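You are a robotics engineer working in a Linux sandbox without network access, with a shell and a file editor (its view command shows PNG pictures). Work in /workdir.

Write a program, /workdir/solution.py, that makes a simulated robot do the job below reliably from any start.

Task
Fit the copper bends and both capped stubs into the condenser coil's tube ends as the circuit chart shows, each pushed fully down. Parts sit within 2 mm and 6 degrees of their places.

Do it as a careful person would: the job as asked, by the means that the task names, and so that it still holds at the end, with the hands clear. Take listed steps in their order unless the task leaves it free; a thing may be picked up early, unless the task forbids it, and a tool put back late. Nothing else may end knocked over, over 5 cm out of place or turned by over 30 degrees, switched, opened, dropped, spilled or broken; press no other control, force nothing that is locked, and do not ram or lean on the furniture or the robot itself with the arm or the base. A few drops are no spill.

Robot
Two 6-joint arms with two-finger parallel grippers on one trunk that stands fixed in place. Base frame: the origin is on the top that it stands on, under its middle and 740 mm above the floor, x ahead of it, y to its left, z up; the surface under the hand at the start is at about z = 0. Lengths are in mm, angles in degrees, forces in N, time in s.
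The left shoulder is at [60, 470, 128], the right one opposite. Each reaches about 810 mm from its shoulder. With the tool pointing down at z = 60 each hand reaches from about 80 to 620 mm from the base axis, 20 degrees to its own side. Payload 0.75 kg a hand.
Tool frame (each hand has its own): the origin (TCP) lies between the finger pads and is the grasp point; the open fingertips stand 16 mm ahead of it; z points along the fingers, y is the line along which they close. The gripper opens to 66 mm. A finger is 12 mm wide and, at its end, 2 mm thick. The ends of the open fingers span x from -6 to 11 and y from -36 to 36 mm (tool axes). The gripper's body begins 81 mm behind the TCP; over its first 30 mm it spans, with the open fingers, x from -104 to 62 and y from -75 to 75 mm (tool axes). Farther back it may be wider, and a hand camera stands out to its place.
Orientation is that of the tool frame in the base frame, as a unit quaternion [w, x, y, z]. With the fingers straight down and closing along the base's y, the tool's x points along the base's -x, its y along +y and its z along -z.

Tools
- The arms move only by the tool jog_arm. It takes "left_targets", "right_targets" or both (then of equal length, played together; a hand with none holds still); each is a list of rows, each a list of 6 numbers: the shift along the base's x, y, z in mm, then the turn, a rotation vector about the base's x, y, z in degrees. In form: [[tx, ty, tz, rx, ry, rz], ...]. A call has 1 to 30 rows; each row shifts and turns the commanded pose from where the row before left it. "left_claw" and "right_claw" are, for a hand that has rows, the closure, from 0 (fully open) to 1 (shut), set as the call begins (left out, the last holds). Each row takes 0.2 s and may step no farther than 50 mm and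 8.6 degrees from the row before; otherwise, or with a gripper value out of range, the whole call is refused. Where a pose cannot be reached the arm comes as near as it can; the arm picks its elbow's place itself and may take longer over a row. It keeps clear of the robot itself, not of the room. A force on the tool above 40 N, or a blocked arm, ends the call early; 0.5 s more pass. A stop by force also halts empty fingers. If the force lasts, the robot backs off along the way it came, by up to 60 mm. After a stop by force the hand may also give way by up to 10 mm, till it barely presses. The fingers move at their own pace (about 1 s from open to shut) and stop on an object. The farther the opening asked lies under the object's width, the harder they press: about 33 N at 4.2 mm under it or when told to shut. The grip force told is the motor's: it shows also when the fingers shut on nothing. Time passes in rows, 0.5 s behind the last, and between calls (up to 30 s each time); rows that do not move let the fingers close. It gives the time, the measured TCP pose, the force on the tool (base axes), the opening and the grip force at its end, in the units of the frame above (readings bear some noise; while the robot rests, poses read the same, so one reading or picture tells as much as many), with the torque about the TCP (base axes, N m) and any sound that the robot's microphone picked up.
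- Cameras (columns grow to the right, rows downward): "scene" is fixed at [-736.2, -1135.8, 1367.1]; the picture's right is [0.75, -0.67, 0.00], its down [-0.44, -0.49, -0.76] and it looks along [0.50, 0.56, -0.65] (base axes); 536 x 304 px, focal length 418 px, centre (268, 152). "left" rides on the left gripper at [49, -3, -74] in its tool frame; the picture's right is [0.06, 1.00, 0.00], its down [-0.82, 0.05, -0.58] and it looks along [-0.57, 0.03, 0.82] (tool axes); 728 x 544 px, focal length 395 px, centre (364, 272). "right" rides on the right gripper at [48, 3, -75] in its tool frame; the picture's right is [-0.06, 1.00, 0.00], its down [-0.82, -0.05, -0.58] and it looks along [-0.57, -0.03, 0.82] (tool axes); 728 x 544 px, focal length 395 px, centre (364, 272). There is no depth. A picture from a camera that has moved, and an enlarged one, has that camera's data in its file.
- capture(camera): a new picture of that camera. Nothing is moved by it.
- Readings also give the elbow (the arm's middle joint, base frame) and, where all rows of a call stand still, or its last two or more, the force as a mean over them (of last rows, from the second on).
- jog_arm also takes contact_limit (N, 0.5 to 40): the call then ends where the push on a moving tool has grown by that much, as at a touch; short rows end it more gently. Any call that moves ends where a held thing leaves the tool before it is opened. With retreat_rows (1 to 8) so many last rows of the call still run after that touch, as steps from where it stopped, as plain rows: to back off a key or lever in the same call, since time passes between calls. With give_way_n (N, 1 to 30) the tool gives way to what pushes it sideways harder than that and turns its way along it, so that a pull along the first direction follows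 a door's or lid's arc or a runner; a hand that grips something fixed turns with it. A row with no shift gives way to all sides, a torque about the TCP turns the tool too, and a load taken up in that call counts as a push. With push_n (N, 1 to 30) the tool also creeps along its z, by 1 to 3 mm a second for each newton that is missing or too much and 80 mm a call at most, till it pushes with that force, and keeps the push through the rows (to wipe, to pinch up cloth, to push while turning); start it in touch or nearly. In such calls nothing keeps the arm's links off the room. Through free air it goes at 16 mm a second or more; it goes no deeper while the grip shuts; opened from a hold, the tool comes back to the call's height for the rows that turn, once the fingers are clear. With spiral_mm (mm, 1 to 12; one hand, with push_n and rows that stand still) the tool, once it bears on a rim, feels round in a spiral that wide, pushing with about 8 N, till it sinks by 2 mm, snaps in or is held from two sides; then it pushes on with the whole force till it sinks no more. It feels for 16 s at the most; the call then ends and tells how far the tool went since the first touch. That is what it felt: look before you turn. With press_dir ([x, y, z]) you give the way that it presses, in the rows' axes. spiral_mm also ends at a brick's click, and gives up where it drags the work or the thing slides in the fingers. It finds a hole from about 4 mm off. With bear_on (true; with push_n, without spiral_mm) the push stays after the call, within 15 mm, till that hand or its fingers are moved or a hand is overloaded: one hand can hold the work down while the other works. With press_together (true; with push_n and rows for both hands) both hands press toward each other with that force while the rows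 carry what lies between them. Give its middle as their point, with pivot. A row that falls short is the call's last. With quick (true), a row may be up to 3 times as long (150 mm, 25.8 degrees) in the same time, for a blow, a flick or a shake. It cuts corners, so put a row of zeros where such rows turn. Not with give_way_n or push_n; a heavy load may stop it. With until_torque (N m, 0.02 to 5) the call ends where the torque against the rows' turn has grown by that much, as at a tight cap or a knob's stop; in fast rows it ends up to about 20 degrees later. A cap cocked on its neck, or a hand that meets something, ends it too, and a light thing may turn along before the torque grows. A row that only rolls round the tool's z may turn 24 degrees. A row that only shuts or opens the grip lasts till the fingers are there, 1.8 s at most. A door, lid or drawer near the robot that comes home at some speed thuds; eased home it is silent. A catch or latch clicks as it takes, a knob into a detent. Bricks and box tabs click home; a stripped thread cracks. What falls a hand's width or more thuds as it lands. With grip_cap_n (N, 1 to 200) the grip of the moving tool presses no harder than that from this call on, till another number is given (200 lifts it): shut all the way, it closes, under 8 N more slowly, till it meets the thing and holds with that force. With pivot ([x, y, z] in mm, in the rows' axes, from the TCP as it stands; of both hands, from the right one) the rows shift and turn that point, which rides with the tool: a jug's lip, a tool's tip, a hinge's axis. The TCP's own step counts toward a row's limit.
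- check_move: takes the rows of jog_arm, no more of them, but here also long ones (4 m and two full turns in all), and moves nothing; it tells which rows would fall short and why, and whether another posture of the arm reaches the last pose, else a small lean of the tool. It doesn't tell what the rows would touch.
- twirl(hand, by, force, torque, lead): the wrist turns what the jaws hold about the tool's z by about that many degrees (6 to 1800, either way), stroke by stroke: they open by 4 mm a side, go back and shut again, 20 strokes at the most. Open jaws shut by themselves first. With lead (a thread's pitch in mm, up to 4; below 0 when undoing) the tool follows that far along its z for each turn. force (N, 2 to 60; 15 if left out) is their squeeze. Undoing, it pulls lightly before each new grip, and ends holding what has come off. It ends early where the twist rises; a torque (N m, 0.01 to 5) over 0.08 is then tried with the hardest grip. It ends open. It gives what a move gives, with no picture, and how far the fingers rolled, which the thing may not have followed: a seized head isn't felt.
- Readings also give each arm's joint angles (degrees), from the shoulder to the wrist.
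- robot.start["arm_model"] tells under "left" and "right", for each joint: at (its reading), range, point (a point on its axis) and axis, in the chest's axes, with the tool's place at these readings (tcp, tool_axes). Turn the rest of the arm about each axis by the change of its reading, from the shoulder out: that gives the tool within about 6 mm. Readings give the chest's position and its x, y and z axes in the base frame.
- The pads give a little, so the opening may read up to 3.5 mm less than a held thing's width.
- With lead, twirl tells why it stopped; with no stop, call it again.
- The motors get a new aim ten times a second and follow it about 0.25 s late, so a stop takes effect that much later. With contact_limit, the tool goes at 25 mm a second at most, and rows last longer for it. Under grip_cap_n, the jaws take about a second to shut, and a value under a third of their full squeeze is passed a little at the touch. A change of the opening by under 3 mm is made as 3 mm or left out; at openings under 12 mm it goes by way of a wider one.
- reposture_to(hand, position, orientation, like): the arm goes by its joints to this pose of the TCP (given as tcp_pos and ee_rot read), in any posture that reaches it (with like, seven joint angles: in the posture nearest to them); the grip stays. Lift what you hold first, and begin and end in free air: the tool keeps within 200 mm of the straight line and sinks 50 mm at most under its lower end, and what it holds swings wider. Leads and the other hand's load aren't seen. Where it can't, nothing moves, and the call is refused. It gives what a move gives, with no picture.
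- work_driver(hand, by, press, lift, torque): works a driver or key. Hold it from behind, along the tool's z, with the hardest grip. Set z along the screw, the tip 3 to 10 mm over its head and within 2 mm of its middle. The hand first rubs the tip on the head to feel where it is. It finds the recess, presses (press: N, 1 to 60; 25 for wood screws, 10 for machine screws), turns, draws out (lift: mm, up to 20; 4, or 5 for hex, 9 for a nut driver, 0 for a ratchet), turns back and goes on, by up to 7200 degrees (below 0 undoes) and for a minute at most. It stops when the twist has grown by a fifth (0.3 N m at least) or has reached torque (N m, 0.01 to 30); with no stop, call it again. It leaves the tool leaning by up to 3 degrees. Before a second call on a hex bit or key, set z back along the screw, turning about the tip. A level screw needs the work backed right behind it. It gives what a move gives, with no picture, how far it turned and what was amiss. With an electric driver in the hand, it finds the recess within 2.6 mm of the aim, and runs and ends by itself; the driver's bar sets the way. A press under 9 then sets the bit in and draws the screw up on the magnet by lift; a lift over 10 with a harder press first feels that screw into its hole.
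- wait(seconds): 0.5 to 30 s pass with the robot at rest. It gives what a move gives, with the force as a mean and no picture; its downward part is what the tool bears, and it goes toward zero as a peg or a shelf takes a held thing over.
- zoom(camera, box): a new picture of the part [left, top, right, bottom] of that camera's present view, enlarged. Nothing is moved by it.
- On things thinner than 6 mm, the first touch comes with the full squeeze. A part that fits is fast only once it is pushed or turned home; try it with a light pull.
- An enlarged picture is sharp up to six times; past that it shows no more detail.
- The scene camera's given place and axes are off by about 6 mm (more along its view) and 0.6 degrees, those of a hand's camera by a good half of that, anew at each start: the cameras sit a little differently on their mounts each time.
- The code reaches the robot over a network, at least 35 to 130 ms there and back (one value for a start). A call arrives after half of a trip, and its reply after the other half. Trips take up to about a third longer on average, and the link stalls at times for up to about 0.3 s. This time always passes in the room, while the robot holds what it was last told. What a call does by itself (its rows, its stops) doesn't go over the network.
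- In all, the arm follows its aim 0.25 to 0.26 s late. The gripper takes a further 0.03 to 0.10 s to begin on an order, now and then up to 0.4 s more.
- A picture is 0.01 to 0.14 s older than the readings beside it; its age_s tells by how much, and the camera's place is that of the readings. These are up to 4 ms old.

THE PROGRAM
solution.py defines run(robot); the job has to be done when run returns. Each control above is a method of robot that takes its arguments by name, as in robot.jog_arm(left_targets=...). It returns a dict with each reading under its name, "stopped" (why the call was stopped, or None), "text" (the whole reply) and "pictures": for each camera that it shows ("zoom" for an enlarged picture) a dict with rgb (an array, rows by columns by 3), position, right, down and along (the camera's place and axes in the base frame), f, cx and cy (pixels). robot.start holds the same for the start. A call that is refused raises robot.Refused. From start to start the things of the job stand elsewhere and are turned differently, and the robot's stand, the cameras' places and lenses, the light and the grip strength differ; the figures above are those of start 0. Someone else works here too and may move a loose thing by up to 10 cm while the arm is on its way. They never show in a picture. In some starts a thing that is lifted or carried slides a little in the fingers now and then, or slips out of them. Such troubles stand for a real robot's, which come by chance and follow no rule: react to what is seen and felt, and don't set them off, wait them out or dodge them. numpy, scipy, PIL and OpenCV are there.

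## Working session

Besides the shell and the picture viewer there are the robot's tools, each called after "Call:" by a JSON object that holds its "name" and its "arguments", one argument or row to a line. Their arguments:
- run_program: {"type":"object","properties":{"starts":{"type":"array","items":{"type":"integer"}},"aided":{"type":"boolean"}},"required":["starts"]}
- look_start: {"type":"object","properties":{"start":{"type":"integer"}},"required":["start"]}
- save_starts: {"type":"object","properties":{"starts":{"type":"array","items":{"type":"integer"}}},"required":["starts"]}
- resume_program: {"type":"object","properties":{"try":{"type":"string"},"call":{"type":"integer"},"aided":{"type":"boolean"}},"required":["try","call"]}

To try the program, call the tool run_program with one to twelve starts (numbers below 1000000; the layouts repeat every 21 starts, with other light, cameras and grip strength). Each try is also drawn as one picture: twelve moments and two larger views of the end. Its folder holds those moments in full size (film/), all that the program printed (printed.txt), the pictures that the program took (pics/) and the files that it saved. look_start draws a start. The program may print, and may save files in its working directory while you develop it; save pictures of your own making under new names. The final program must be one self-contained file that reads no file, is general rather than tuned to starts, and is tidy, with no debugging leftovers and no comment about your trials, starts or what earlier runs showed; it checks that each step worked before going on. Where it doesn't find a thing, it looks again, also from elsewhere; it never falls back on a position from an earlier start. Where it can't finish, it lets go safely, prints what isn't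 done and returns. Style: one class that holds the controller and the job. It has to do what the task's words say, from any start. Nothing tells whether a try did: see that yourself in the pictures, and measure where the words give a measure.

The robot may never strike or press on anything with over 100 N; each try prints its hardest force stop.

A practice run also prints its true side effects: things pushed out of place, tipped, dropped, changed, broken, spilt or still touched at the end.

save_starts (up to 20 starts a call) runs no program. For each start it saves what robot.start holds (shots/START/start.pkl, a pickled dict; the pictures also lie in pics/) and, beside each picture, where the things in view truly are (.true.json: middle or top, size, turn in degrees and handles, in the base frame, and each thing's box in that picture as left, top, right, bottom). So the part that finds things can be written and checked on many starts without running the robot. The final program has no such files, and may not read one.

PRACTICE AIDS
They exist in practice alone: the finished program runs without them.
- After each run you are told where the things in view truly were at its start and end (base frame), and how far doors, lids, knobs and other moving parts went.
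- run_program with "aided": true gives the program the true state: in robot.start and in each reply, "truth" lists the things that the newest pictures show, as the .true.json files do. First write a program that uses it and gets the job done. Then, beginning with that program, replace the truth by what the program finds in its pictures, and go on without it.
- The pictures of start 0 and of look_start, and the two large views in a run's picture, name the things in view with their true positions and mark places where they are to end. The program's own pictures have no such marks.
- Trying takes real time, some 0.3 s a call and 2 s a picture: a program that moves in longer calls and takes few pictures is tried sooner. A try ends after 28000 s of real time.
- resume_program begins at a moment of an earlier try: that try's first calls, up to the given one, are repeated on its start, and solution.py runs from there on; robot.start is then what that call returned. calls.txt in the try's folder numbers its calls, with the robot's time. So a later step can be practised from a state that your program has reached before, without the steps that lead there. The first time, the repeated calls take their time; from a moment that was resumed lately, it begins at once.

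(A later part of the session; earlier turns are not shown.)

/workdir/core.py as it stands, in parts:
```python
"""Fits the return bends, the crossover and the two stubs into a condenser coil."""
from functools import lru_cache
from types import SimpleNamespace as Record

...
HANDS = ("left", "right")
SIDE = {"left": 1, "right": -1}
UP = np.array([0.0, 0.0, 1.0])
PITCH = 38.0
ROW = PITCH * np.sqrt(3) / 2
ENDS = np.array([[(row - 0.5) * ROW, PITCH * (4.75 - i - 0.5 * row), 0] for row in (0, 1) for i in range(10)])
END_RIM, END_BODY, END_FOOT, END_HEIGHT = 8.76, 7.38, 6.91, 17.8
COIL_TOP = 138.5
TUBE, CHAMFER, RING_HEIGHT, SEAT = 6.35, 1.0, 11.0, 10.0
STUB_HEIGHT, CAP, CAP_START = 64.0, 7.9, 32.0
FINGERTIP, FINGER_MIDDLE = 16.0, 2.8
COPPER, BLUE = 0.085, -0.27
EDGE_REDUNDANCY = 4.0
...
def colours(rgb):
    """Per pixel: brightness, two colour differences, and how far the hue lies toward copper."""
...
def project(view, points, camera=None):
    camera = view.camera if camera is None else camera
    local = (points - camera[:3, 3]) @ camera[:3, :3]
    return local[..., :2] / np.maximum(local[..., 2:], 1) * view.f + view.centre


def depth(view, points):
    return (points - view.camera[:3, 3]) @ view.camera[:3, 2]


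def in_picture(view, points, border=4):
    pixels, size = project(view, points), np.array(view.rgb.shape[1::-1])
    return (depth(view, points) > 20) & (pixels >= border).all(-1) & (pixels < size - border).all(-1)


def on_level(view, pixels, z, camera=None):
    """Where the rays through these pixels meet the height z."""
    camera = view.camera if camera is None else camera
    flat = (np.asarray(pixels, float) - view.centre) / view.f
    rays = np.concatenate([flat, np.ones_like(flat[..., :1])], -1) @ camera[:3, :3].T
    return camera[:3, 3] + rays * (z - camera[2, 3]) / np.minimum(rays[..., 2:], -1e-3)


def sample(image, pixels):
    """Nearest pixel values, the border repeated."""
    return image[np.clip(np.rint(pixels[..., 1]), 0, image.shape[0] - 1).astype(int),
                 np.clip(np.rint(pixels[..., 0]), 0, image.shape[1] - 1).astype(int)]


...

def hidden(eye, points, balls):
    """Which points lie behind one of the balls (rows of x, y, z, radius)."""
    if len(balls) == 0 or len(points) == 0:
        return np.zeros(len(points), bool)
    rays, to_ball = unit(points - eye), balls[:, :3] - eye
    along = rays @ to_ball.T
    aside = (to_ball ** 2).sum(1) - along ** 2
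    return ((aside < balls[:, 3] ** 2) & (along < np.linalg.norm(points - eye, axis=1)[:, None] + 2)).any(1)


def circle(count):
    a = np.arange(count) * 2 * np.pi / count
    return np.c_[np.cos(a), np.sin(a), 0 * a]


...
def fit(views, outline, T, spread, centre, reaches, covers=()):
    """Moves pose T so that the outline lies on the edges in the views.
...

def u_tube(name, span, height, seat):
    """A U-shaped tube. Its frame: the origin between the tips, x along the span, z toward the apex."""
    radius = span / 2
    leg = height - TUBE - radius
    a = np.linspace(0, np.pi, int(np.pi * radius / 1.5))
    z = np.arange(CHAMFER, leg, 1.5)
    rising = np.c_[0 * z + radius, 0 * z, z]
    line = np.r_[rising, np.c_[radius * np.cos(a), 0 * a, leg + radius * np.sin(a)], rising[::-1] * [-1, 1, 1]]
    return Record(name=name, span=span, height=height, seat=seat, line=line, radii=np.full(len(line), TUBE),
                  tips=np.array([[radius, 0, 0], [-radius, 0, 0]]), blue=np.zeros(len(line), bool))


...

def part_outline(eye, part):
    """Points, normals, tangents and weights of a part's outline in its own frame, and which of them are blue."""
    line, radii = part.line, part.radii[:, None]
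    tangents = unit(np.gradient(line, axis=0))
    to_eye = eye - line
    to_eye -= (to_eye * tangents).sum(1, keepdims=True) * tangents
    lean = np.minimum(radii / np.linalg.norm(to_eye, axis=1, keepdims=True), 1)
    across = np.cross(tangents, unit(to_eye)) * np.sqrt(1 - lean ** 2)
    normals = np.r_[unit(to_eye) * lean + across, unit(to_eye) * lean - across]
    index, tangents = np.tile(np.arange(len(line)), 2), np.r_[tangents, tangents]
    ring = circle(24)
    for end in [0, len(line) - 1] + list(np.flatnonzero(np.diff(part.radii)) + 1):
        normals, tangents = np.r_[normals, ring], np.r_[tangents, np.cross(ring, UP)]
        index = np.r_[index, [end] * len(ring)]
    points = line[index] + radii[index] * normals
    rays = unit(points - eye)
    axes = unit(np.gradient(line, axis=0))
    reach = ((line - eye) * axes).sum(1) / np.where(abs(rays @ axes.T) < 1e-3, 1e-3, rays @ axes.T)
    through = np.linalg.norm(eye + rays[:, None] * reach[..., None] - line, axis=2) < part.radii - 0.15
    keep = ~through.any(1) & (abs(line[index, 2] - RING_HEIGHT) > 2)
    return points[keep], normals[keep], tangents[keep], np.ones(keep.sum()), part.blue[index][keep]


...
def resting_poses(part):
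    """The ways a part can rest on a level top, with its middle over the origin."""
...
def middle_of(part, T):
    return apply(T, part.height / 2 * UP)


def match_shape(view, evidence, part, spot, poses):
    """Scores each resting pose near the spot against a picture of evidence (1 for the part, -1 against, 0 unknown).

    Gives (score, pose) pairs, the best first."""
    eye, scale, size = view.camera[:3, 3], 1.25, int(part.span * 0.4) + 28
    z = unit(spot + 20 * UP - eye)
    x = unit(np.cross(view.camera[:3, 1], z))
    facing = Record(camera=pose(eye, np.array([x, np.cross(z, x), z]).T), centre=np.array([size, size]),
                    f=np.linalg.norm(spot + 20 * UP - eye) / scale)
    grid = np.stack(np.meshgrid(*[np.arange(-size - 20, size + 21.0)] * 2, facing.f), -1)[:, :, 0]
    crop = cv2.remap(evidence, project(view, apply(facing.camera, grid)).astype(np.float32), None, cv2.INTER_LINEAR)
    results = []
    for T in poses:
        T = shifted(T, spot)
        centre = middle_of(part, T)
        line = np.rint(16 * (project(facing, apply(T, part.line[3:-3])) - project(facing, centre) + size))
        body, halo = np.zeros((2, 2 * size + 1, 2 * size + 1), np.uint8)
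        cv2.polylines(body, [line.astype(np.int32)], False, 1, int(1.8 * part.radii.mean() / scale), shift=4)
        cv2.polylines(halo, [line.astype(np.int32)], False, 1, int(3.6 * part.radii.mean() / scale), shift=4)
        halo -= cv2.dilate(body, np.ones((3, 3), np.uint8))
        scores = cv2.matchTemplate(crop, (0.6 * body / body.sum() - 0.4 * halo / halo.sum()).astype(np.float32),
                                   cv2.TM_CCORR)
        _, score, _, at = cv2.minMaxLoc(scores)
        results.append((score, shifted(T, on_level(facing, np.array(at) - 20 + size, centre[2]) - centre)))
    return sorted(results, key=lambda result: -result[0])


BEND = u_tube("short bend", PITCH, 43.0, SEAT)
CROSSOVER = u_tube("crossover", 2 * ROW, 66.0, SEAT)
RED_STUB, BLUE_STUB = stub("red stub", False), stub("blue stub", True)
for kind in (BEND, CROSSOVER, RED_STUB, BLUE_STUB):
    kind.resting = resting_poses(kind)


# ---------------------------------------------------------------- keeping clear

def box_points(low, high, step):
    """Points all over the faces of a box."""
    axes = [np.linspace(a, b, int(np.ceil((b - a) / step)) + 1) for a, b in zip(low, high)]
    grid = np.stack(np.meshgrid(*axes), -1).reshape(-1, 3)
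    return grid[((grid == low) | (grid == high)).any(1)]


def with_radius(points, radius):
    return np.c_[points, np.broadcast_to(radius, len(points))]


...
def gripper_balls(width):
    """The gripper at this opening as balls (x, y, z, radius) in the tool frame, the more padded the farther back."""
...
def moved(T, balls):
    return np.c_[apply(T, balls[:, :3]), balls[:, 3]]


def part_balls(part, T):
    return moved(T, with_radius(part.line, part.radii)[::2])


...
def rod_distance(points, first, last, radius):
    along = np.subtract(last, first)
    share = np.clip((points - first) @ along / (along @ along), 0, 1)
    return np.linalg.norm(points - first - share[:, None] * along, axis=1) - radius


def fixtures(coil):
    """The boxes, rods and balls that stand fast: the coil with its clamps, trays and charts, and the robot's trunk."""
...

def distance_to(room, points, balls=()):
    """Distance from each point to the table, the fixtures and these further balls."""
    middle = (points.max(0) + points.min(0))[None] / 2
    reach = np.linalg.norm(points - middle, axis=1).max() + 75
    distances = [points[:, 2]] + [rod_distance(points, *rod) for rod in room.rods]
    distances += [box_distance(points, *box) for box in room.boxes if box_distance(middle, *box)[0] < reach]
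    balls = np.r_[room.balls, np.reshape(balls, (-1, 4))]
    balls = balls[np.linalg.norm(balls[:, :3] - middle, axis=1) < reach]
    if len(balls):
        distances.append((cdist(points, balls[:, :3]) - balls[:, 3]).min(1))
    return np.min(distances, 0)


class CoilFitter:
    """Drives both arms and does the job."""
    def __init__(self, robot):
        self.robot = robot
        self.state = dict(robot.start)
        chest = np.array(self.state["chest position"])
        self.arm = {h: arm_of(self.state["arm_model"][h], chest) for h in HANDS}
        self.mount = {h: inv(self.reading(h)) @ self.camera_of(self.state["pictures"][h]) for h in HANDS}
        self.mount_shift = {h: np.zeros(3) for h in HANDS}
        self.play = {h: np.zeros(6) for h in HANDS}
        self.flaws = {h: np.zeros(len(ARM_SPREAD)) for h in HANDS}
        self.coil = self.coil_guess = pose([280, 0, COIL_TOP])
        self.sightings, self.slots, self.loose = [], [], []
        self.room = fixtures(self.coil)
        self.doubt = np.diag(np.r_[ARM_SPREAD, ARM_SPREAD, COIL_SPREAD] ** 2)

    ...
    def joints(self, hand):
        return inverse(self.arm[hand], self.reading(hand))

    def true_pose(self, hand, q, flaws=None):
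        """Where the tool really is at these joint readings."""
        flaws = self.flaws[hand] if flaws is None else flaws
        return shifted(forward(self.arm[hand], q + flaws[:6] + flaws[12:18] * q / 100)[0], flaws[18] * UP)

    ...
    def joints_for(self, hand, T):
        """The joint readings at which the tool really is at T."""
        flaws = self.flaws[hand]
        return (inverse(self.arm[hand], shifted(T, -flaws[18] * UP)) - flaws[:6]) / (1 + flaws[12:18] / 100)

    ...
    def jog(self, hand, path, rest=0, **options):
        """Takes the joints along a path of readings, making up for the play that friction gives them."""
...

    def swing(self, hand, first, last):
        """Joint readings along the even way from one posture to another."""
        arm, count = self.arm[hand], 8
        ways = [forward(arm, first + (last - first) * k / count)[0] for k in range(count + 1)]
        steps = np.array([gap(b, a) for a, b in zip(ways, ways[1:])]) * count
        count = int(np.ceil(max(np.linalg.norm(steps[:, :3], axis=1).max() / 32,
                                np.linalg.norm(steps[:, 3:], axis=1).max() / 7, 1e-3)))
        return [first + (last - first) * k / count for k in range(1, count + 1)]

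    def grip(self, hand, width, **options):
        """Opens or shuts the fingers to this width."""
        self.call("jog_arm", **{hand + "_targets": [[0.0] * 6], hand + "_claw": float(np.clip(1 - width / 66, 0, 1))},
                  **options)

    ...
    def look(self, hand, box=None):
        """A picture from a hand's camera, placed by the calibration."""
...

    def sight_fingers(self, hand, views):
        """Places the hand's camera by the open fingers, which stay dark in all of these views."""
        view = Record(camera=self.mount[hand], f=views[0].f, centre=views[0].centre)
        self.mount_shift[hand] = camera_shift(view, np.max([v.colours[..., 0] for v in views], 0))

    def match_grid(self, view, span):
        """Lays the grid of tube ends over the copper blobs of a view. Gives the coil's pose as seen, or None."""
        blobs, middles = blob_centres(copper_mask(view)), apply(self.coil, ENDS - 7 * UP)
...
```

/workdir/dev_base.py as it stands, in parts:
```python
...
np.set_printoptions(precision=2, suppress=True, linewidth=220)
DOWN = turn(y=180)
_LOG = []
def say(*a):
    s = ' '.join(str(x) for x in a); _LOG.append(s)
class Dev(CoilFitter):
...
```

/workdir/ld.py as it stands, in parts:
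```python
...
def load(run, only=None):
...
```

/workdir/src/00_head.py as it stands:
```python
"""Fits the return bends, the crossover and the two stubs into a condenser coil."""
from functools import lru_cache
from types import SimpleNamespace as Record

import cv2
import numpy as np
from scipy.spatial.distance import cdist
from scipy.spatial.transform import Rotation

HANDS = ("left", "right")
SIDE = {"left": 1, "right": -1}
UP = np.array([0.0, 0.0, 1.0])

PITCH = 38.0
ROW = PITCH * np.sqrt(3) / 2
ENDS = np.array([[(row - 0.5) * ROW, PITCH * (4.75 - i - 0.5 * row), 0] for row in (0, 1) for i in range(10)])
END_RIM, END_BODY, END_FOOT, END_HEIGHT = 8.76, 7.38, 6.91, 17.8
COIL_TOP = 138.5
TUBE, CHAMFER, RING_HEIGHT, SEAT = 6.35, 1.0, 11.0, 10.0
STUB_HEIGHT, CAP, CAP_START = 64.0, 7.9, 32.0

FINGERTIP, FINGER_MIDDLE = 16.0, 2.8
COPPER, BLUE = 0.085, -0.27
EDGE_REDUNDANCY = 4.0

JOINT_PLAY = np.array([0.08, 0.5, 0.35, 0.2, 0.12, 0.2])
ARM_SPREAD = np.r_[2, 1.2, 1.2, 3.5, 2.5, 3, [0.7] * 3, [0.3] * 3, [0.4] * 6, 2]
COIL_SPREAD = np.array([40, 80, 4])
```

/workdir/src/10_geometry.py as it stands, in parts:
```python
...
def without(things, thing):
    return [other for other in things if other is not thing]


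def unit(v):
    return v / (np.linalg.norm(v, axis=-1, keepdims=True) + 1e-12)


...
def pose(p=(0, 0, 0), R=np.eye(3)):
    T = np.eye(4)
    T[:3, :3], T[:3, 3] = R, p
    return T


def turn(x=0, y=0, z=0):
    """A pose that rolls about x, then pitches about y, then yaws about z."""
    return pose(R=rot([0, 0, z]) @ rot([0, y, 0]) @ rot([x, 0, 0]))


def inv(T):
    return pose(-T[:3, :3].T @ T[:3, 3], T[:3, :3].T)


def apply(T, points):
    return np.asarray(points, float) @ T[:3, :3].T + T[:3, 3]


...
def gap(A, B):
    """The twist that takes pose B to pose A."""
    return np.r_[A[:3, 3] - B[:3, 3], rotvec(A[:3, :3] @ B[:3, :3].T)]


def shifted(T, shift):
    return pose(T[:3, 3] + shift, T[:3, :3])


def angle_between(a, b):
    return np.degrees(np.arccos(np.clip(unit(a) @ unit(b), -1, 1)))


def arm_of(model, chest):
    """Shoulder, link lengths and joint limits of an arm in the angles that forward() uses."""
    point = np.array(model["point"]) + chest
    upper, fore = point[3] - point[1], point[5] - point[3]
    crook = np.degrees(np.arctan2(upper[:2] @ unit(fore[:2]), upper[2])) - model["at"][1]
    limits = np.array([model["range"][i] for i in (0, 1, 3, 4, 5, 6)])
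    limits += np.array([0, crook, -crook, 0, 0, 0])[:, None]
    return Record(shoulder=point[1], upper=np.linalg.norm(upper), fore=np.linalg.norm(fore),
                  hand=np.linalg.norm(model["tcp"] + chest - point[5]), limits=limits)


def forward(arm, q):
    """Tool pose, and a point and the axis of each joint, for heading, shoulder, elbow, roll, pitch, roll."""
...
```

```bash
cd /workdir && python3 - <<'E'
s=open('src/00_head.py').read()
s=s.replace("0.085, -0.27","0.085, -0.17")
s=s.replace("from functools import lru_cache\n","import heapq\nimport itertools\nfrom functools import lru_cache\n")
s=s.rstrip()+'''

HOVER, TRAVEL_ROOM = 40.0, 22.0


'''
open('src/00_head.py','w').write(s)
s=open('src/10_geometry.py').read()
s=s.replace("def arm_of(","DOWN = turn(y=180)\n\n\ndef arm_of(")
open('src/10_geometry.py','w').write(s)
s=open('src/20_vision.py').read()
a=s.index('def hidden'); b=s.index('def circle')
s=s[:a]+'''def hidden(eye, points, balls):
    """Which points lie in line with one of the balls (rows of x, y, z, radius)."""
    if len(balls) == 0 or len(points) == 0:
        return np.zeros(len(points), bool)
    to_ball = balls[:, :3] - eye
    return ((to_ball ** 2).sum(1) - (unit(points - eye) @ to_ball.T) ** 2 < (balls[:, 3] + 0.7) ** 2).any(1)


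'''+s[b:]
open('src/20_vision.py','w').write(s)

s=open('src/25_parts.py').read()
a=s.index("def u_tube"); b=s.index("def part_outline")
s=s[:a]+'''def u_tube(name, span, height):
    """A U-shaped tube. Its frame: the origin between the tips, x along the span, z toward the apex."""
    radius = span / 2
    leg = height - TUBE - radius
    a = np.linspace(0, np.pi, int(np.pi * radius / 1.5))
    z = np.arange(CHAMFER, leg - 0.5, 1.5)
    rising = np.c_[0 * z + radius, 0 * z, z]
    line = np.r_[rising, np.c_[radius * np.cos(a), 0 * a, leg + radius * np.sin(a)], rising[::-1] * [-1, 1, 1]]
    return Record(name=name, span=span, height=height, line=line, radii=np.full(len(line), TUBE),
                  colour=np.full(len(line), "copper"), yaws=(0, 180))


def stub(colour):
    """A straight tube with a plastic cap. Its frame: the origin at the tip, z toward the cap."""
    z = np.arange(CHAMFER, STUB_HEIGHT - CHAMFER, 1.0)
    return Record(name=colour + " stub", span=0, height=STUB_HEIGHT, line=np.c_[0 * z, 0 * z, z],
                  radii=np.where(z < CAP_START, TUBE, CAP), colour=np.where(z < CAP_START, "copper", colour),
                  yaws=range(0, 360, 30))


'''+s[b:]
s=s.replace("part.blue[index][keep]",'part.colour[index][keep] == "blue"')
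a=s.index("def match_shape")
s=s[:a]+'''def match_shape(view, evidence, part, spot, poses):
    """Scores each resting pose near the spot. Gives (score, pose) pairs, the best first.

    evidence: a picture for each colour, 1 where that shows, -1 where it doesn't, and 0 where it can't be told."""
    eye, scale, size, shades = view.camera[:3, 3], 1.25, int(part.span * 0.4) + 32, [part.colour[-1], "copper"]
    z = unit(spot + 20 * UP - eye)
    x = unit(np.cross(view.camera[:3, 1], z))
    facing = Record(camera=pose(eye, np.array([x, np.cross(z, x), z]).T), centre=np.array([size, size]),
                    f=np.linalg.norm(spot + 20 * UP - eye) / scale)
    grid = np.stack(np.meshgrid(*[np.arange(-size - 20, size + 21.0)] * 2, facing.f), -1)[:, :, 0]
    pixels = project(view, apply(facing.camera, grid)).astype(np.float32)
    crops = [cv2.remap(evidence[shade], pixels, None, cv2.INTER_LINEAR) for shade in shades]

    def stroke(points, width):
        line = np.rint(16 * (project(facing, points) - project(facing, centre) + size)).astype(np.int32)
        return cv2.polylines(np.zeros((2 * size + 1,) * 2, np.float32), [line], False, 1, int(width / scale), shift=4)

    results = []
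    for T in poses:
        T = shifted(T, spot)
        centre, main = middle_of(part, T), apply(T, part.line[part.colour == shades[0]][3:-3])
        body = stroke(main, 1.8 * part.radii[-1])
        near = cv2.dilate(body, np.ones((3, 3), np.uint8))
        halo = stroke(main, 3.6 * part.radii[-1]) - near
        rest = 0 * body if part.span else stroke(apply(T, part.line[16:-36]), 1.5 * TUBE) * (1 - near)
        area = body.sum() + rest.sum()
        scores = cv2.matchTemplate(crops[0], 0.6 * body / area - 0.4 * halo / halo.sum(), cv2.TM_CCORR)
        if not part.span:
            scores += cv2.matchTemplate(crops[1], 0.6 * rest / area, cv2.TM_CCORR) - 0.08 * (T[2, 2] < 0.5)
        _, score, _, at = cv2.minMaxLoc(scores)
        results.append((score, shifted(T, on_level(facing, np.array(at) - 20 + size, centre[2]) - centre)))
    return sorted(results, key=lambda result: -result[0])


'''
open('src/25_parts.py','w').write(s)

s=open('src/30_room.py').read()
s+='''# ---------------------------------------------------------------- ways to hold the parts

def grasps_for(part):
    """Tool poses in the part's frame, the best first. With a straight one, the part can be pushed home."""
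    grasps = []

    def add(point, attitude, bite, width, opening, cost, straight=False):
        for flip in (0, 180):
            tool = pose(point) @ attitude @ turn(z=flip) @ DOWN @ pose([-FINGER_MIDDLE, 0, bite - FINGERTIP])
            fingers = apply(tool, gripper_balls(opening)[:, :3])
            swept = np.concatenate([fingers - back * tool[:3, 2] for back in (0, 4, 8, 14)])
            if (cdist(swept, part.line) - part.radii).min() > 1.5:
                grasps.append(Record(tool=tool, width=width, opening=opening, cost=cost, straight=straight))

    if not part.span:
        for yaw in range(0, 180, 30):
            for pitch in (0, 12, -12, 25, -25):
                add([0, 0, part.height - 9], turn(y=pitch, z=yaw), 13, 2 * CAP, 30, abs(pitch) / 12, True)
            for pitch in (53, -53, 90, -90):
                add([0, 0, part.height - 18], turn(y=pitch, z=yaw), 5, 2 * CAP, 28, 4, abs(pitch) < 60)
        return sorted(grasps, key=lambda grasp: grasp.cost)
    radius = part.span / 2
    leg = part.height - TUBE - radius
    for pitch, roll in itertools.product((0, 12, -12, 25, -25, 40, -40), repeat=2):
        add([0, 0, leg + radius], turn(x=roll, y=pitch), 11, 2 * TUBE, 26, np.hypot(pitch / 12, roll / 7),
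            abs(pitch) < 30 and abs(roll) < 15)
    for lean in (0, 20, -20, 35, -35, 53, -53, 70, -70, 90, -90):
        bite = 7 if abs(lean) < 50 else 4
        if part.span < 45:
            add([0, 0, 14 - (abs(lean) > 50) * 3], turn(x=lean) @ turn(z=90), bite, part.span + 2 * TUBE, 64, 2.5)
        for side in (1, -1):
            add([side * radius, 0, 13], turn(x=lean) @ turn(z=90), bite, 2 * TUBE, 22, 4)
    for angle, face, tilt in itertools.product((-80, -40, 0, 40, 80), (90, -90), (0, 20, -20)):
        around = pose(leg * UP) @ turn(y=angle)
        for sway in (turn(y=tilt), turn(x=tilt))[:1 + bool(tilt)]:
            add(apply(around, radius * UP), turn(y=angle) @ turn(x=face) @ sway, 4.5, 2 * TUBE, 22,
                4 + abs(tilt) / 15)
    return sorted(grasps, key=lambda grasp: grasp.cost)


BEND, CROSSOVER = u_tube("short bend", PITCH, 43.0), u_tube("crossover", 2 * ROW, 66.0)
RED_STUB, BLUE_STUB = stub("red"), stub("blue")
PARTS = (RED_STUB, BLUE_STUB, CROSSOVER, BEND)
for kind in PARTS:
    kind.resting, kind.grasps = resting_poses(kind), grasps_for(kind)


'''
open('src/30_room.py','w').write(s)

s=open('src/40_core.py').read()
a=s.index("    def grip(")
s=s[:a]+'''    def posture(self, hand, T):
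        """The joint readings for T if the arm can take them with ease, else None."""
        q, limits = self.joints_for(hand, T), self.arm[hand].limits
        easy = q[2] > 22 and q[4] > 20 and abs(q[3]) < 110
        return q if easy and (q > limits[:, 0] + 6).all() and (q < limits[:, 1] - 6).all() else None

    def things(self, skip=None):
        """The loose and the fitted parts as balls."""
        poses = [(item.part, item.pose) for item in self.loose if item is not skip]
        poses += [(slot.part, self.place_of(slot)) for slot in self.slots if slot.filled and slot is not skip]
        return np.concatenate([np.zeros((0, 4))] + [part_balls(*each) for each in poses])

    def arm_balls(self, hand, q, width):
        tool, (_, _, elbow, wrist, _, _), _ = forward(self.arm[hand], q + self.flaws[hand][:6])
        balls = moved(self.true_pose(hand, q), gripper_balls(width))
        return np.r_[balls, with_radius(np.linspace(elbow, wrist, 8), 36)], elbow

    def clearance(self, hand, q, width, things, held=None):
        """The least distance between the arm at these joint readings, with what it holds, and anything else."""
        balls, elbow = self.arm_balls(hand, q, width)
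        own = rod_distance(balls[:-8, :3], self.arm[hand].shoulder, elbow, 34) - balls[:-8, 3]
        if held is not None:
            balls = np.r_[balls, part_balls(held.part, self.true_pose(hand, q) @ held.pose)]
        return min(own.min(), (distance_to(self.room, balls[:, :3], things) - balls[:, 3]).min())

    def route(self, hand, goal, held):
        """Postures through which the arm can swing to the goal and stay clear of everything."""
        start, width, other = self.joints(hand), int(self.state[hand + "_width"]), without(HANDS, hand)[0]
        things = np.r_[self.things(held), self.arm_balls(other, self.joints(other), 66)[0][::3] + [0, 0, 0, 15]]
        ends = [(self.true_pose(hand, q), self.clearance(hand, q, width, things, held)) for q in (start, goal)]

        def clear(q):
            at = self.true_pose(hand, q)[:3, 3]
            need = min([TRAVEL_ROOM] + [room - 2 + 0.1 * np.linalg.norm(at - T[:3, 3]) for T, room in ends])
            return self.clearance(hand, q, width, things, held) >= need

        nodes = [start, goal]
        for (T, _), q in zip(ends, (start, goal)):
            inward = unit((self.arm[hand].shoulder - T[:3, 3]) * [1, 1, 0])
            nodes += [self.posture(hand, shifted(T, rise * UP + pull * inward))
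                      for rise, pull in ((50, 0), (110, 0), (190, 0), (110, 70), (220, 110), (150, -80))]
            nodes += [self.posture(hand, T @ pose(-90 * UP))]
            nodes += [np.r_[heading * SIDE[hand], -5, 85, 0, 100, q[5]] for heading in (-15, -50)]
        nodes = [q for q in nodes if q is not None]
        queue, done = [(0.0, [0])], set()
        while queue:
            length, way = heapq.heappop(queue)
            here = way[-1]
            if here in done or (here and not all(map(clear, self.swing(hand, nodes[way[-2]], nodes[here], 14)))):
                continue
            if here == 1:
                return [nodes[k] for k in way[1:]]
            done.add(here)
            for k in set(range(len(nodes))) - done:
                heapq.heappush(queue, (length + 8 + np.linalg.norm((nodes[k] - nodes[here]) * [2, 2, 2, 1, 1, 0.5]),
                                       way + [k]))
        return None

    def travel(self, hand, T, held=None):
        """Takes the tool to T by a free way, the other arm parked first. Tells whether it got there."""
        other, goal = without(HANDS, hand)[0], self.joints_for(hand, T)
        if self.out is other:
            self.park(other)
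        self.out = hand
        way = self.route(hand, goal, held)
        if way is None:
            return False
        path, last = [], self.joints(hand)
        for q in way:
            path += self.swing(hand, last, q) + [q]
            last = q
        if self.jog(hand, path, rest=1):
            return False
        miss = gap(self.tool(hand), T)
        return np.linalg.norm(miss[:3]) < 30 and np.linalg.norm(miss[3:]) < 10

    def park(self, hand):
        self.out = None
        parked = self.travel(hand, pose([250, SIDE[hand] * 420, 300]) @ DOWN)
        self.out = None
        return parked

    def settle(self, hand, T, point, within, tries=4):
        """Corrects the tool's pose till this point of the tool is so near its place sideways, and nearly so in height."""
        for _ in range(tries):
            miss = apply(self.tool(hand), point) - apply(T, point)
            if np.linalg.norm(miss * [1, 1, 0.4]) < within:
                return True
            self.jog(hand, [self.joints_for(hand, T)], rest=1)
        return np.linalg.norm((apply(self.tool(hand), point) - apply(T, point)) * [1, 1, 0.4]) < 2 * within

'''+s[a:]
s=s.replace("def swing(self, hand, first, last):","def swing(self, hand, first, last, step=32):").replace("max() / 32,","max() / step,").replace("max() / 7, 1e-3","max() / step * 4.6, 1e-3")
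s=s.replace("        self.room = fixtures(self.coil)\n        self.doubt","        self.room, self.out = fixtures(self.coil), None\n        self.doubt")
s=s.replace('''    def sight_fingers(''','''    def look_at(self, hand, points, border=20):
        """An enlarged picture that shows these points with so many mm around them."""
        view = Record(camera=self.tool(hand) @ self.eye(hand), f=self.lens[hand].f, centre=self.lens[hand].centre)
        pixels, size = project(view, points), np.array(self.lens[hand].size)
        half = np.ptp(pixels, axis=0) / 2 + border * view.f / max(depth(view, points).min(), 40)
        half = size / 2 * np.clip((2 * half / size).max(), 0.25, 0.9)
        middle = np.clip((pixels.max(0) + pixels.min(0)) / 2, half, size - half)
        return self.look(hand, [int(value) for value in np.r_[middle - half, middle + half]])

    def sight_fingers(''')
s=s.replace("        self.mount_shift = {","""        self.lens = {h: Record(f=p["f"], centre=np.array([p["cx"], p["cy"]]) - 0.5, size=p["rgb"].shape[1::-1])
                     for h, p in self.state["pictures"].items()}
        self.mount_shift = {""")
open('src/40_core.py','w').write(s)
E
cat > src/50_find.py <<'E'
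    # ------------------------------------------------------------ finding the parts

    def unobstructed(self, eye, points):
        """Which points can be seen from the eye with no fixture in the way."""
        way = points[:, None] + unit(eye - points)[:, None] * np.arange(12, 220, 14)[:, None]
        return (distance_to(self.room, way.reshape(-1, 3)).reshape(len(points), -1) > 0).all(1)

    def shows(self, view, points):
        return (in_picture(view, points) & sample(view.free, project(view, points))
                & self.unobstructed(view.camera[:3, 3], points))

    def evidence(self, view):
        """For each colour of the parts, a picture that is 1 where it shows, -1 where not, and 0 where that is open."""
        _, red_blue, red_green, warm = view.colours.transpose(2, 0, 1)
        red, size = (warm > 0.2) & (red_blue < 1.25 * red_green), 2 * int(view.f / 220) + 1
        masks = {"copper": (warm > COPPER) & ~red, "red": red, "blue": warm < BLUE}
        images = {colour: view.free * (2 * cv2.morphologyEx(mask.astype(np.float32), cv2.MORPH_CLOSE,
                                                            np.ones((size, size), np.uint8)) - 1)
                  for colour, mask in masks.items()}
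        fixed = [("copper", (-27, -192, -END_HEIGHT), (27, 192, 1)), ("blue", (-46, 205, -COIL_TOP), (46, 265, -100)),
                 ("blue", (-46, -265, -COIL_TOP), (46, -205, -100))]
        for colour, low, high in fixed:
            points = apply(self.coil, box_points(low, high, 20))
            points = points[depth(view, points) > 15]
            if len(points) > 2:
                cv2.fillConvexPoly(images[colour], cv2.convexHull(project(view, points).astype(np.int32)), 0)
        for slot in self.slots:
            if slot.filled:
                self.blank(view, slot.part, self.place_of(slot), images)
        return images

    @staticmethod
    def blank(view, part, T, images):
        """Wipes a part out of the pictures of evidence."""
        line = apply(T, part.line)
        if depth(view, line).min() > 15:
            thickness = int(2.8 * part.radii.max() * view.f / depth(view, line).mean())
            for image in images.values():
                cv2.polylines(image, [project(view, line).astype(np.int32)], False, 0, max(1, thickness))

    def on_floor(self, spot):
        """The point under a spot on the table or tray."""
        local = apply(inv(self.coil), spot)
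        return np.r_[spot[:2], 10.0 * (abs(local[0] + 140) < 50 and 30 < abs(local[1]) < 310)]

    def detect(self, view, part, images):
        """The loose parts of one kind that a view shows, with rough poses. They are wiped out of the evidence."""
        found, marks = [], images[part.colour[-1]]
        count, labels = cv2.connectedComponents((marks > 0).astype(np.uint8))
        for label in np.flatnonzero(np.bincount(labels.ravel()) > 40)[1:]:
            for _ in range(3):
                rows, columns = np.nonzero((labels == label) & (marks > 0))
                if len(rows) < 40:
                    break
                spot = on_level(view, [columns.mean(), rows.mean()], part.height * (0.6 if part.span else 0.8))
                area = len(rows) * (depth(view, spot) / view.f) ** 2
                if not (-300 < spot[0] < 520 and abs(spot[1]) < 640 and depth(view, spot) < 560
                        and angle_between(view.camera[:3, 3] - spot, UP) < 52
                        and max(120, 25 * (part.span - 30)) < area < (4000 if part.span else 800)):
                    break
                score, T = match_shape(view, images, part, self.on_floor(spot), part.resting)[0]
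                if score < 0.6 or distance_to(self.room, np.array([[*middle_of(part, T)[:2], 28]]))[0] < 3:
                    break
                found.append(Record(part=part, pose=T, quality=score * min(1, 250 / depth(view, spot)), failures=0))
                self.blank(view, part, T, images)
        return found

    def update_parts(self, view):
        """Brings the list of loose parts in line with a view."""
        images = self.evidence(view)
        coloured = np.max(list(images.values()), 0) >= 0
        for part in PARTS:
            found = self.detect(view, part, images)
            for item in [item for item in self.loose if item.part is part]:
                line = apply(item.pose, part.line[part.line[:, 2] > 13][::3])
                shown = self.shows(view, line) & (depth(view, line) < 480)
                matches = sample(coloured, project(view, line))[shown].mean() if shown.any() else 1
                near = [new for new in found
                        if np.linalg.norm((middle_of(part, new.pose) - middle_of(part, item.pose))[:2]) < 20]
                if near:
                    found = without(found, near[0])
                    if near[0].quality > item.quality or matches < 0.5:
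                        item.pose, item.quality = near[0].pose, near[0].quality
                elif shown.mean() > 0.5 and matches < 0.25:
                    self.loose = without(self.loose, item)
                elif part is not BEND:
                    self.blank(view, part, item.pose, images)
            self.loose += found

    def missing(self):
        """How many of the parts still to be fitted aren't on the list of loose ones."""
        return sum(max(0, sum(slot.part is part and not slot.filled for slot in self.slots)
                       - sum(item.part is part for item in self.loose)) for part in PARTS)

    def survey(self, looks=8):
        """Looks over the table, each time from where most of what is unseen shows, till all parts are found."""
        cells = np.stack(np.meshgrid(np.arange(-140, 440, 30), np.arange(-555, 560, 30), 25.0), -1).reshape(-1, 3)
        cells = cells[distance_to(self.room, cells) > 4]
        weights = 1 / (1 + (np.hypot((cells[:, 0] - 120) / 170, cells[:, 1] / 430)) ** 6)
        options, things = [], self.things()
        for hand, x, y, yaw in itertools.product(HANDS, (20, 130, 240, 340), (40, 160, 280, 400), range(0, 360, 60)):
            T = pose([x, y * SIDE[hand], 250] + self.dice.uniform(-20, 20, 3)) @ turn(y=15, z=yaw) @ DOWN
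            q = self.posture(hand, T)
            if q is not None and self.clearance(hand, q, 66, things) > TRAVEL_ROOM:
                view = Record(**vars(self.lens[hand]), camera=T @ self.eye(hand))
                view.rgb, rays = view.open, unit(view.camera[:3, 3] - cells)
                seen = in_picture(view, cells, 30) & sample(view.open, project(view, cells)) & (rays[:, 2] > 0.68)
                seen[seen] = self.unobstructed(view.camera[:3, 3], cells[seen]) if seen.any() else False
                options.append(Record(hand=hand, tool=T, seen=seen))
        for _ in range(looks):
            if not self.missing() or not options:
                return
            best = max(options, key=lambda option: weights[option.seen].sum() * (1 + 0.5 * (option.hand is self.out)))
            options = without(options, best)
            self.grip(best.hand, 66)
            if self.travel(best.hand, best.tool):
                self.update_parts(self.look(best.hand))
                weights[best.seen] *= 0.15

    def look_over(self, hand, points):
        """Takes a hand to where its camera shows these points well, and brings the list of parts in line."""
        things, start, options = self.things(), self.joints(hand), []
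        for height, lean, yaw in itertools.product((115, 165, 215), (0, 20, -15), range(0, 360, 30)):
            T = pose(points.mean(0)) @ turn(y=lean, z=yaw) @ DOWN @ pose([0.32 * height - 10, 0, -height])
            q = self.posture(hand, T)
            if q is not None:
                options.append((np.linalg.norm((q - start) * [1, 1, 1, 1, 1, 0.4]) + height / 2 + abs(lean)
                                + self.dice.uniform(0, 25), q, T))
        for _, q, T in sorted(options, key=lambda option: option[0]):
            if (self.clearance(hand, q, 66, things) > 15
                    and self.unobstructed((T @ self.eye(hand))[:3, 3], points).mean() > 0.9):
                self.grip(hand, 66)
                if not self.travel(hand, T):
                    return False
                self.update_parts(self.look(hand))
                return True
        return False

    def refine(self, view, part, T, spread, reaches=(3, 2, 1.2, 0.7), covers=()):
        return fit([view], lambda eye: part_outline(eye, part), T, spread, middle_of(part, T), reaches, covers)

    def inspect(self, item, hands):
        """Looks at a loose part from near by and finds its exact pose."""
        part = item.part
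        for hand in hands:
            if self.look_over(hand, apply(item.pose, part.line[part.line[:, 2] > 10][::4])):
                break
        else:
            return False
        if not any(other is item for other in self.loose):
            return False
        view = self.look_at(hand, apply(item.pose, part.line))
        images = self.evidence(view)
        guesses = match_shape(view, images, part, self.on_floor(middle_of(part, item.pose)), part.resting)
        best, tried, covers = None, [], self.things(item)
        for score, T in guesses:
            if score < guesses[0][0] - 0.2 or len(tried) == 4:
                break
            if all(angle_between(T[:3, 2], other[:3, 2]) > 12 for other in tried):
                tried.append(T)
                result = self.refine(view, part, T, [5, 5, 4, 8, 8, 8] if part.span else [5, 5, 0.7, 1, 1, 1],
                                     (5, 4, 3, 2, 1.2, 0.7), covers)
                if result and (best is None or result.count * result.share > best.count * best.share):
                    best = result
        if best is None or best.share < 0.5 or best.count < 30:
            item.quality *= 0.5
            return False
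        item.pose, item.quality = best.pose, 1 + best.share
        return True

E
cat > src/60_plan.py <<'E'
    # ------------------------------------------------------------ planning

    def place_of(self, slot):
        """The pose of the part that sits fully down in a slot."""
        ends = ENDS[list(slot.ends)]
        along = ends[0] - ends[-1]
        return self.coil @ pose(ends.mean(0) - SEAT * UP) @ turn(z=np.degrees(np.arctan2(along[1], along[0])))

    def effort(self, hand, T, width, things):
        """How awkward it is to bring the tool to T and away again; infinite where it can't be done."""
        postures = []
        for way in (T, shifted(T, HOVER * UP), T @ pose(-HOVER * UP), T @ pose(-15 * UP)):
            postures.append(self.posture(hand, way))
            if postures[-1] is None:
                return np.inf
        room = np.inf
        for q in postures:
            room = min(room, self.clearance(hand, q, width, things))
            if room < 0:
                return np.inf
        return 3 * max(0, 1 - room / 6) ** 2 + max(0, 45 - postures[1][2]) / 10 + max(0, abs(postures[0][5]) - 140) / 20

    def seating(self, hand, slot, tool):
        """The effort and the pose of the easiest way to seat a part that the tool holds so (in the part's frame)."""
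        things, width = self.things(slot), 22 if slot.part.span else 26
        goals = [self.place_of(slot) @ turn(z=yaw) for yaw in slot.part.yaws]
        return min(((self.effort(hand, goal @ tool, width, things)
                     + 0.3 * (goal @ tool)[1, 0] * np.sign((goal[1, 3] - self.coil[1, 3])), goal) for goal in goals),
                   key=lambda option: option[0])

    def stages(self, item, slot):
        """Free places to set a part down for a better hold, with what it will cost to go on from each."""
        part, things, here = item.part, self.things(item), item.pose[:3, 3]
        grid = np.stack(np.meshgrid(np.arange(-340, 60, 22), np.arange(-396, 400, 22), -COIL_TOP), -1).reshape(-1, 3)
        spots = apply(self.coil, grid)
        room = distance_to(self.room, spots + 30 * UP, things, floor=False)
        spots = spots[room > 22][np.argsort((np.linalg.norm(spots - here, axis=1) / 8 - np.minimum(room, 60))[room > 22])]
        plain = [grasp for grasp in part.grasps if grasp.cost == 0]
        takers = [(hand, grasp) for hand in HANDS for grasp in plain if self.seating(hand, slot, grasp.tool)[0] < 4]
        raisers = [(hand, grasp) for hand in HANDS for grasp in part.grasps if 50 < grasp.lean < 60]
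        levels = [(6, turn(), takers), (14, turn(), list(itertools.product(HANDS, plain))),
                  (20, turn(x=90) @ pose([0, 7.2, -part.height / 2]), raisers)]
        return Record(spots=spots, things=things, levels=levels, part=part, known={})

    def staging(self, hand, stages, tool, opening, limit=np.inf):
        """The cost and the pose of the best way to set down a part that the tool holds so."""
        part, things = stages.part, stages.things
        for level, (cost, attitude, next_holds) in enumerate(stages.levels):
            best, good = (np.inf, None), 0
            flips = [attitude @ turn(z=yaw) for yaw in (0, 180)]
            flips = [T for T in flips if (moved(T @ tool, gripper_balls(opening)) @ [0, 0, 1, -1]).min() > 0]
            for (index, spot), yaw, T in itertools.product(enumerate(stages.spots), range(0, 360, 30), flips):
                if cost >= limit or good > 12 or best[0] < cost + 0.5:
                    break
                P = pose(spot) @ turn(z=yaw) @ T
                if self.posture(hand, P @ tool) is None:
                    continue
                if (level, index, yaw) not in stages.known:
                    line = apply(P, part.line[::3])
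                    free = distance_to(self.room, line, things, floor=False).min() > TUBE + 6
                    stages.known[level, index, yaw] = free and any(
                        self.effort(other, P @ grasp.tool, grasp.opening, things) < 2.2 for other, grasp in next_holds)
                if stages.known[level, index, yaw]:
                    effort = cost + self.effort(hand, P @ tool, opening, things)
                    good += effort < np.inf
                    best = (effort, P) if effort < best[0] else best
            if best[1] is not None:
                return best
        return np.inf, None

    def plan(self, item, slot):
        """The hand and the grasp that get a loose part into its slot, or nearer to it, most easily."""
        things, options = self.things(item), []
        for hand, grasp in itertools.product(HANDS, item.part.grasps):
            T = item.pose @ grasp.tool
            if T[2, 2] < -0.5:
                cost = grasp.cost + self.effort(hand, T, grasp.opening, things) - 0.5 * T[2, 2]
                options.append((cost + item.failures * self.dice.uniform(0, 1.5), hand, grasp))
        options = sorted([option for option in options if option[0] < np.inf], key=lambda option: option[0])
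        best, stages = (np.inf, None), None
        for cost, hand, grasp in options:
            if grasp.straight and cost < best[0]:
                total = cost + self.seating(hand, slot, grasp.tool)[0]
                best = (total, Record(hand=hand, grasp=grasp, direct=True)) if total < best[0] else best
        for cost, hand, grasp in options[:24]:
            if cost + 6 < best[0]:
                stages = stages or self.stages(item, slot)
                total = cost + self.staging(hand, stages, grasp.tool, grasp.opening, best[0] - cost)[0]
                best = (total, Record(hand=hand, grasp=grasp, direct=False)) if total < best[0] else best
        return best

E
python3 - <<'E'
s=open('/workdir/src/30_room.py').read()
s=s.replace("def distance_to(room, points, balls=()):","def distance_to(room, points, balls=(), floor=True):").replace("distances = [points[:, 2]] + [rod","distances = [points[:, 2]] * floor + [rod")
s=s.replace("cost=cost, straight=straight))","cost=cost, straight=straight,\n                                     lean=angle_between(tool[:3, 2], -UP) * (abs(tool[2, 1]) < 0.1)))")
open('/workdir/src/30_room.py','w').write(s)
s=open('/workdir/src/40_core.py').read()
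s=s.replace("        self.room, self.out = fixtures(self.coil), None\n","        self.room, self.out, self.dice = fixtures(self.coil), None, np.random.default_rng(0)\n")
s=s.replace("np.max([v.colours[..., 0] for v in views], 0))\n","np.max([v.colours[..., 0] for v in views], 0))\n        free = np.any([v.free for v in views], 0)\n        self.lens[hand].open = cv2.erode(free.astype(np.uint8), np.ones((45, 45))) > 0\n")
open('/workdir/src/40_core.py','w').write(s)
s=open('/workdir/dev_base.py').read()
s=s.replace("DOWN = turn(y=180)\n","")
open('/workdir/dev_base.py','w').write(s)
E
time ./build.sh e3.py; cat > tplan.py <<'E'
from ld import *
import time,sys,json
CH=[(10,1),(11,12),(2,3),(13,4),(5,15),(16,17),(7,8),(18,9)]
def world(s):
    class R: pass
    r=R(); r.start=pickle.load(open(f'shots/{s}/start.pkl','rb')); me=CoilFitter(r); tr={}
    for f in glob.glob(f'shots/{s}/**/*.true.json',recursive=True):
        j=json.load(open(f))
        for t in (j if isinstance(j,list) else j['things']): tr[t['name'],tuple(t['centre'])]=t
    tr=list(tr.values()); y0=[t['centre'][1]+258 for t in tr if 'crossover' in t['name']]+[t['centre'][1]-260 for t in tr if 'blue' in t['name']]
    me.coil=pose([279,y0[0],COIL_TOP]); me.room=fixtures(me.coil)
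    me.slots=[Record(part=BEND,ends=e,filled=False) for e in CH]+[Record(part=CROSSOVER,ends=(14,6),filled=False),Record(part=BLUE_STUB,ends=(0,),filled=False),Record(part=RED_STUB,ends=(19,),filled=False)]
    for t in tr:
        part=[p for p,k in ((BEND,'short'),(CROSSOVER,'crossover'),(BLUE_STUB,'blue'),(RED_STUB,'red')) if k in t['name']]
        if part:
            p=part[0]; c=np.array(t['centre'])+[0,0,.8*(t['tilt']>60)]
            T=pose(c)@(turn(x=t['tilt'],z=t['yaw']) if t['tilt']>45 else turn(y=t['tilt'],z=t['yaw']))@pose(-p.height/2*UP)
            me.loose.append(Record(part=p,pose=T,quality=1,failures=0))
    return me
def show(it): 
    T=it.pose; return f"{it.part.name[:5]}{middle_of(it.part,T).round().astype(int).tolist()}y{np.degrees(np.arctan2(T[1,0],T[0,0])):.0f}t{angle_between(T[:3,2],UP):.0f}"
if __name__=='__main__':
  for s in map(int,sys.argv[1:]):
    me=world(s); out=[]; t0=time.time()
    for slot in me.slots:
        for k in range(5):
            c=sorted([i for i in me.loose if i.part is slot.part],key=lambda i:-i.pose[1,3])
            if not c: break
            it=c[0] if k==0 else it; t=time.time(); cost,p=me.plan(it,slot); t=time.time()-t
            if p is None: out.append('NONE '+show(it)); me.loose=without(me.loose,it); break
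            if cost>3 or t>4: out.append(f"{show(it)} {p.hand[0]} c{cost:.1f} g{p.grasp.cost:.1f} w{p.grasp.width:.0f} l{p.grasp.lean:.0f} {'D' if p.direct else 'S'} {t:.0f}s")
            if p.direct: me.loose=without(me.loose,it); break
            it.pose=me.staging(p.hand,me.stages(it,slot),p.grasp.tool,p.grasp.opening)[1]; out[-1]+=' ->'+show(it)
        slot.filled=True
    print(s,me.coil[1,3],round(time.time()-t0),'s\n   '+'\n   '.join(out),flush=True)
E
python3 -c "
from core import *
for p in PARTS: print(p.name,len(p.grasps))"; timeout 550 python3 tplan.py 0 1
```

```text
red stub 108
blue stub 108
crossover 214
short bend 164
0 0.0 6 s
   short[211, 45, 22]y-99t0 r c9.2 g2.5 w51 l35 S 1s ->short[27, 132, 22]y60t0
   NONE short[227, -34, 22]y82t0
1 0.0 33 s
   NONE short[127, 345, 7]y-62t91
   short[217, 246, 22]y120t0 l c13.6 g5.8 w13 l0 S 0s ->short[247, 330, 22]y90t0
   NONE short[233, 177, 22]y95t0
   short[215, -29, 22]y-58t0 r c10.5 g4.1 w13 l0 S 1s ->short[27, -110, 22]y0t0
real	0m1.367s
user	0m1.291s
sys	0m0.252s
```

```bash
cd /workdir && cat > tdbg.py <<'E'
from tplan import *
def why(me,hand,q,width,things):
    balls,elbow=me.arm_balls(hand,q,width); d=distance_to(me.room,balls[:,:3],things)-balls[:,3]; own=rod_distance(balls[:-8,:3],me.arm[hand].shoulder,elbow,34)-balls[:-8,3]
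    k=d.argmin(); T=me.true_pose(hand,q)
    return f"{d.min():.1f} tool{apply(inv(T),balls[k,:3]).round().astype(int).tolist()} at{balls[k,:3].round().astype(int).tolist()} own {own.min():.0f}",min(d.min(),own.min())
def dbg(me,it,n=7):
    th=me.things(it); o=[]
    for h in HANDS:
        for g in it.part.grasps:
            T=it.pose@g.tool
            if T[2,2]>-.5: continue
            ws=[T,shifted(T,40*UP),T@pose(-40*UP)]; qs=[me.joints_for(h,w) for w in ws]
            if qs[0][2]<5: continue
            w=min((why(me,h,q,g.opening,th) for q in qs),key=lambda a:a[1]); ok=[me.posture(h,w) is not None for w in ws]
            o.append((-w[1],f"{h} g{g.cost:.1f} w{g.width:.0f} l{g.lean:.0f} {w[0]} {ok} {qs[0].round()}"))
    print(show(it)); print('\n'.join(x[1] for x in sorted(o)[:n]))
if __name__=='__main__':
  for a in sys.argv[1:]:
    s,x,y=map(int,a.split(',')); me=world(s); dbg(me,min(me.loose,key=lambda i:np.hypot(*(i.pose[:2,3]-[x,y]))))
E
python3 tdbg.py 0,227,-34 1,127,345 1,233,177
```

```text
short[227, -34, 22]y82t0
left g2.5 w51 l20 -2.8 tool[-26, 60, -46] at[243, 24, 116] own 223 [True, True, True] [-79.  49.  65.  22.  62. -80.]
right g2.5 w51 l20 -2.8 tool[-26, 60, -46] at[243, 24, 76] own 223 [True, True, True] [ 77.  40.  80. -23.  60.  97.]
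left g2.5 w51 l35 -3.6 tool[31, -60, -46] at[164, -86, 43] own 223 [True, True, True] [-84.  48.  71.  41.  59. -97.]
right g2.5 w51 l35 -3.6 tool[31, -60, -46] at[164, -86, 43] own 223 [True, True, True] [ 84.  42.  82. -40.  64. 112.]
left g5.8 w13 l0 -3.8 tool[-2, -15, 16] at[246, -32, 40] own 186 [False, False, False] [ -86.   53.   62.   44.   74. -180.]
right g5.8 w13 l0 -3.8 tool[-2, -16, 16] at[246, -32, 40] own 223 [True, True, True] [ 86.  37.  89. -51.  57.  39.]
left g5.8 w13 l0 -3.9 tool[8, 16, 16] at[246, -32, 40] own 223 [True, True, True] [-87.  54.  60.  43.  74.   1.]
short[127, 345, 7]y-62t91
left g4.0 w13 l90 2.5 tool[-2, 14, 16] at[146, 318, 3] own 46 [True, True, True] [-61. -10. 145.   1.  45.  90.]
left g4.0 w13 l90 2.4 tool[8, -14, 16] at[146, 318, 3] own 46 [True, True, True] [-59. -10. 144.   1.  45. -88.]
left g4.0 w13 l0 1.8 tool[-2, 14, 16] at[136, 314, 2] own 43 [True, True, True] [-64. -10. 145.   1.  45.  97.]
left g4.0 w13 l0 1.7 tool[8, -13, 16] at[136, 314, 2] own 44 [True, True, True] [-62. -10. 145.   1.  45. -81.]
left g4.0 w13 l0 1.5 tool[-2, 13, 16] at[114, 319, 2] own 48 [True, True, True] [-68. -12. 146.   1.  46. 133.]
left g4.0 w13 l0 1.5 tool[-2, -13, 16] at[98, 349, 2] own 46 [True, True, True] [-69. -17. 149.   1.  48.  32.]
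left g4.0 w13 l0 1.4 tool[8, -14, 16] at[114, 319, 2] own 60 [True, True, True] [-66. -11. 145.   1.  45. -45.]
short[233, 177, 22]y95t0
left g2.5 w51 l53 -3.4 tool[51, 0, -87] at[125, 168, 33] own 186 [True, True, True] [ -89.   29.  119.   65.   61. -143.]
left g2.5 w51 l35 -3.9 tool[-2, 34, 16] at[238, 212, 12] own 189 [True, True, True] [ -80.   21.  118.   49.   49. -120.]
left g2.5 w51 l35 -4.0 tool[8, -34, 16] at[238, 212, 12] own 189 [True, True, True] [-80.  22. 118.  49.  49.  59.]
left g2.5 w51 l20 -5.7 tool[-26, -60, -46] at[246, 118, 116] own 196 [True, True, True] [-71.  19. 115.  28.  45. -95.]
left g5.8 w13 l0 -9.7 tool[-2, 16, 16] at[252, 174, 40] own 172 [True, True, True] [-82.  16. 124.  62.  46. -49.]
left g5.7 w13 l0 -9.8 tool[-2, 15, 16] at[252, 174, 39] own 191 [True, True, True] [-82.  20. 117.  52.  54. -33.]
left g5.8 w13 l0 -9.8 tool[8, -16, 16] at[252, 174, 40] own 134 [True, True, True] [-82.  16. 125.  63.  45. 130.]
```

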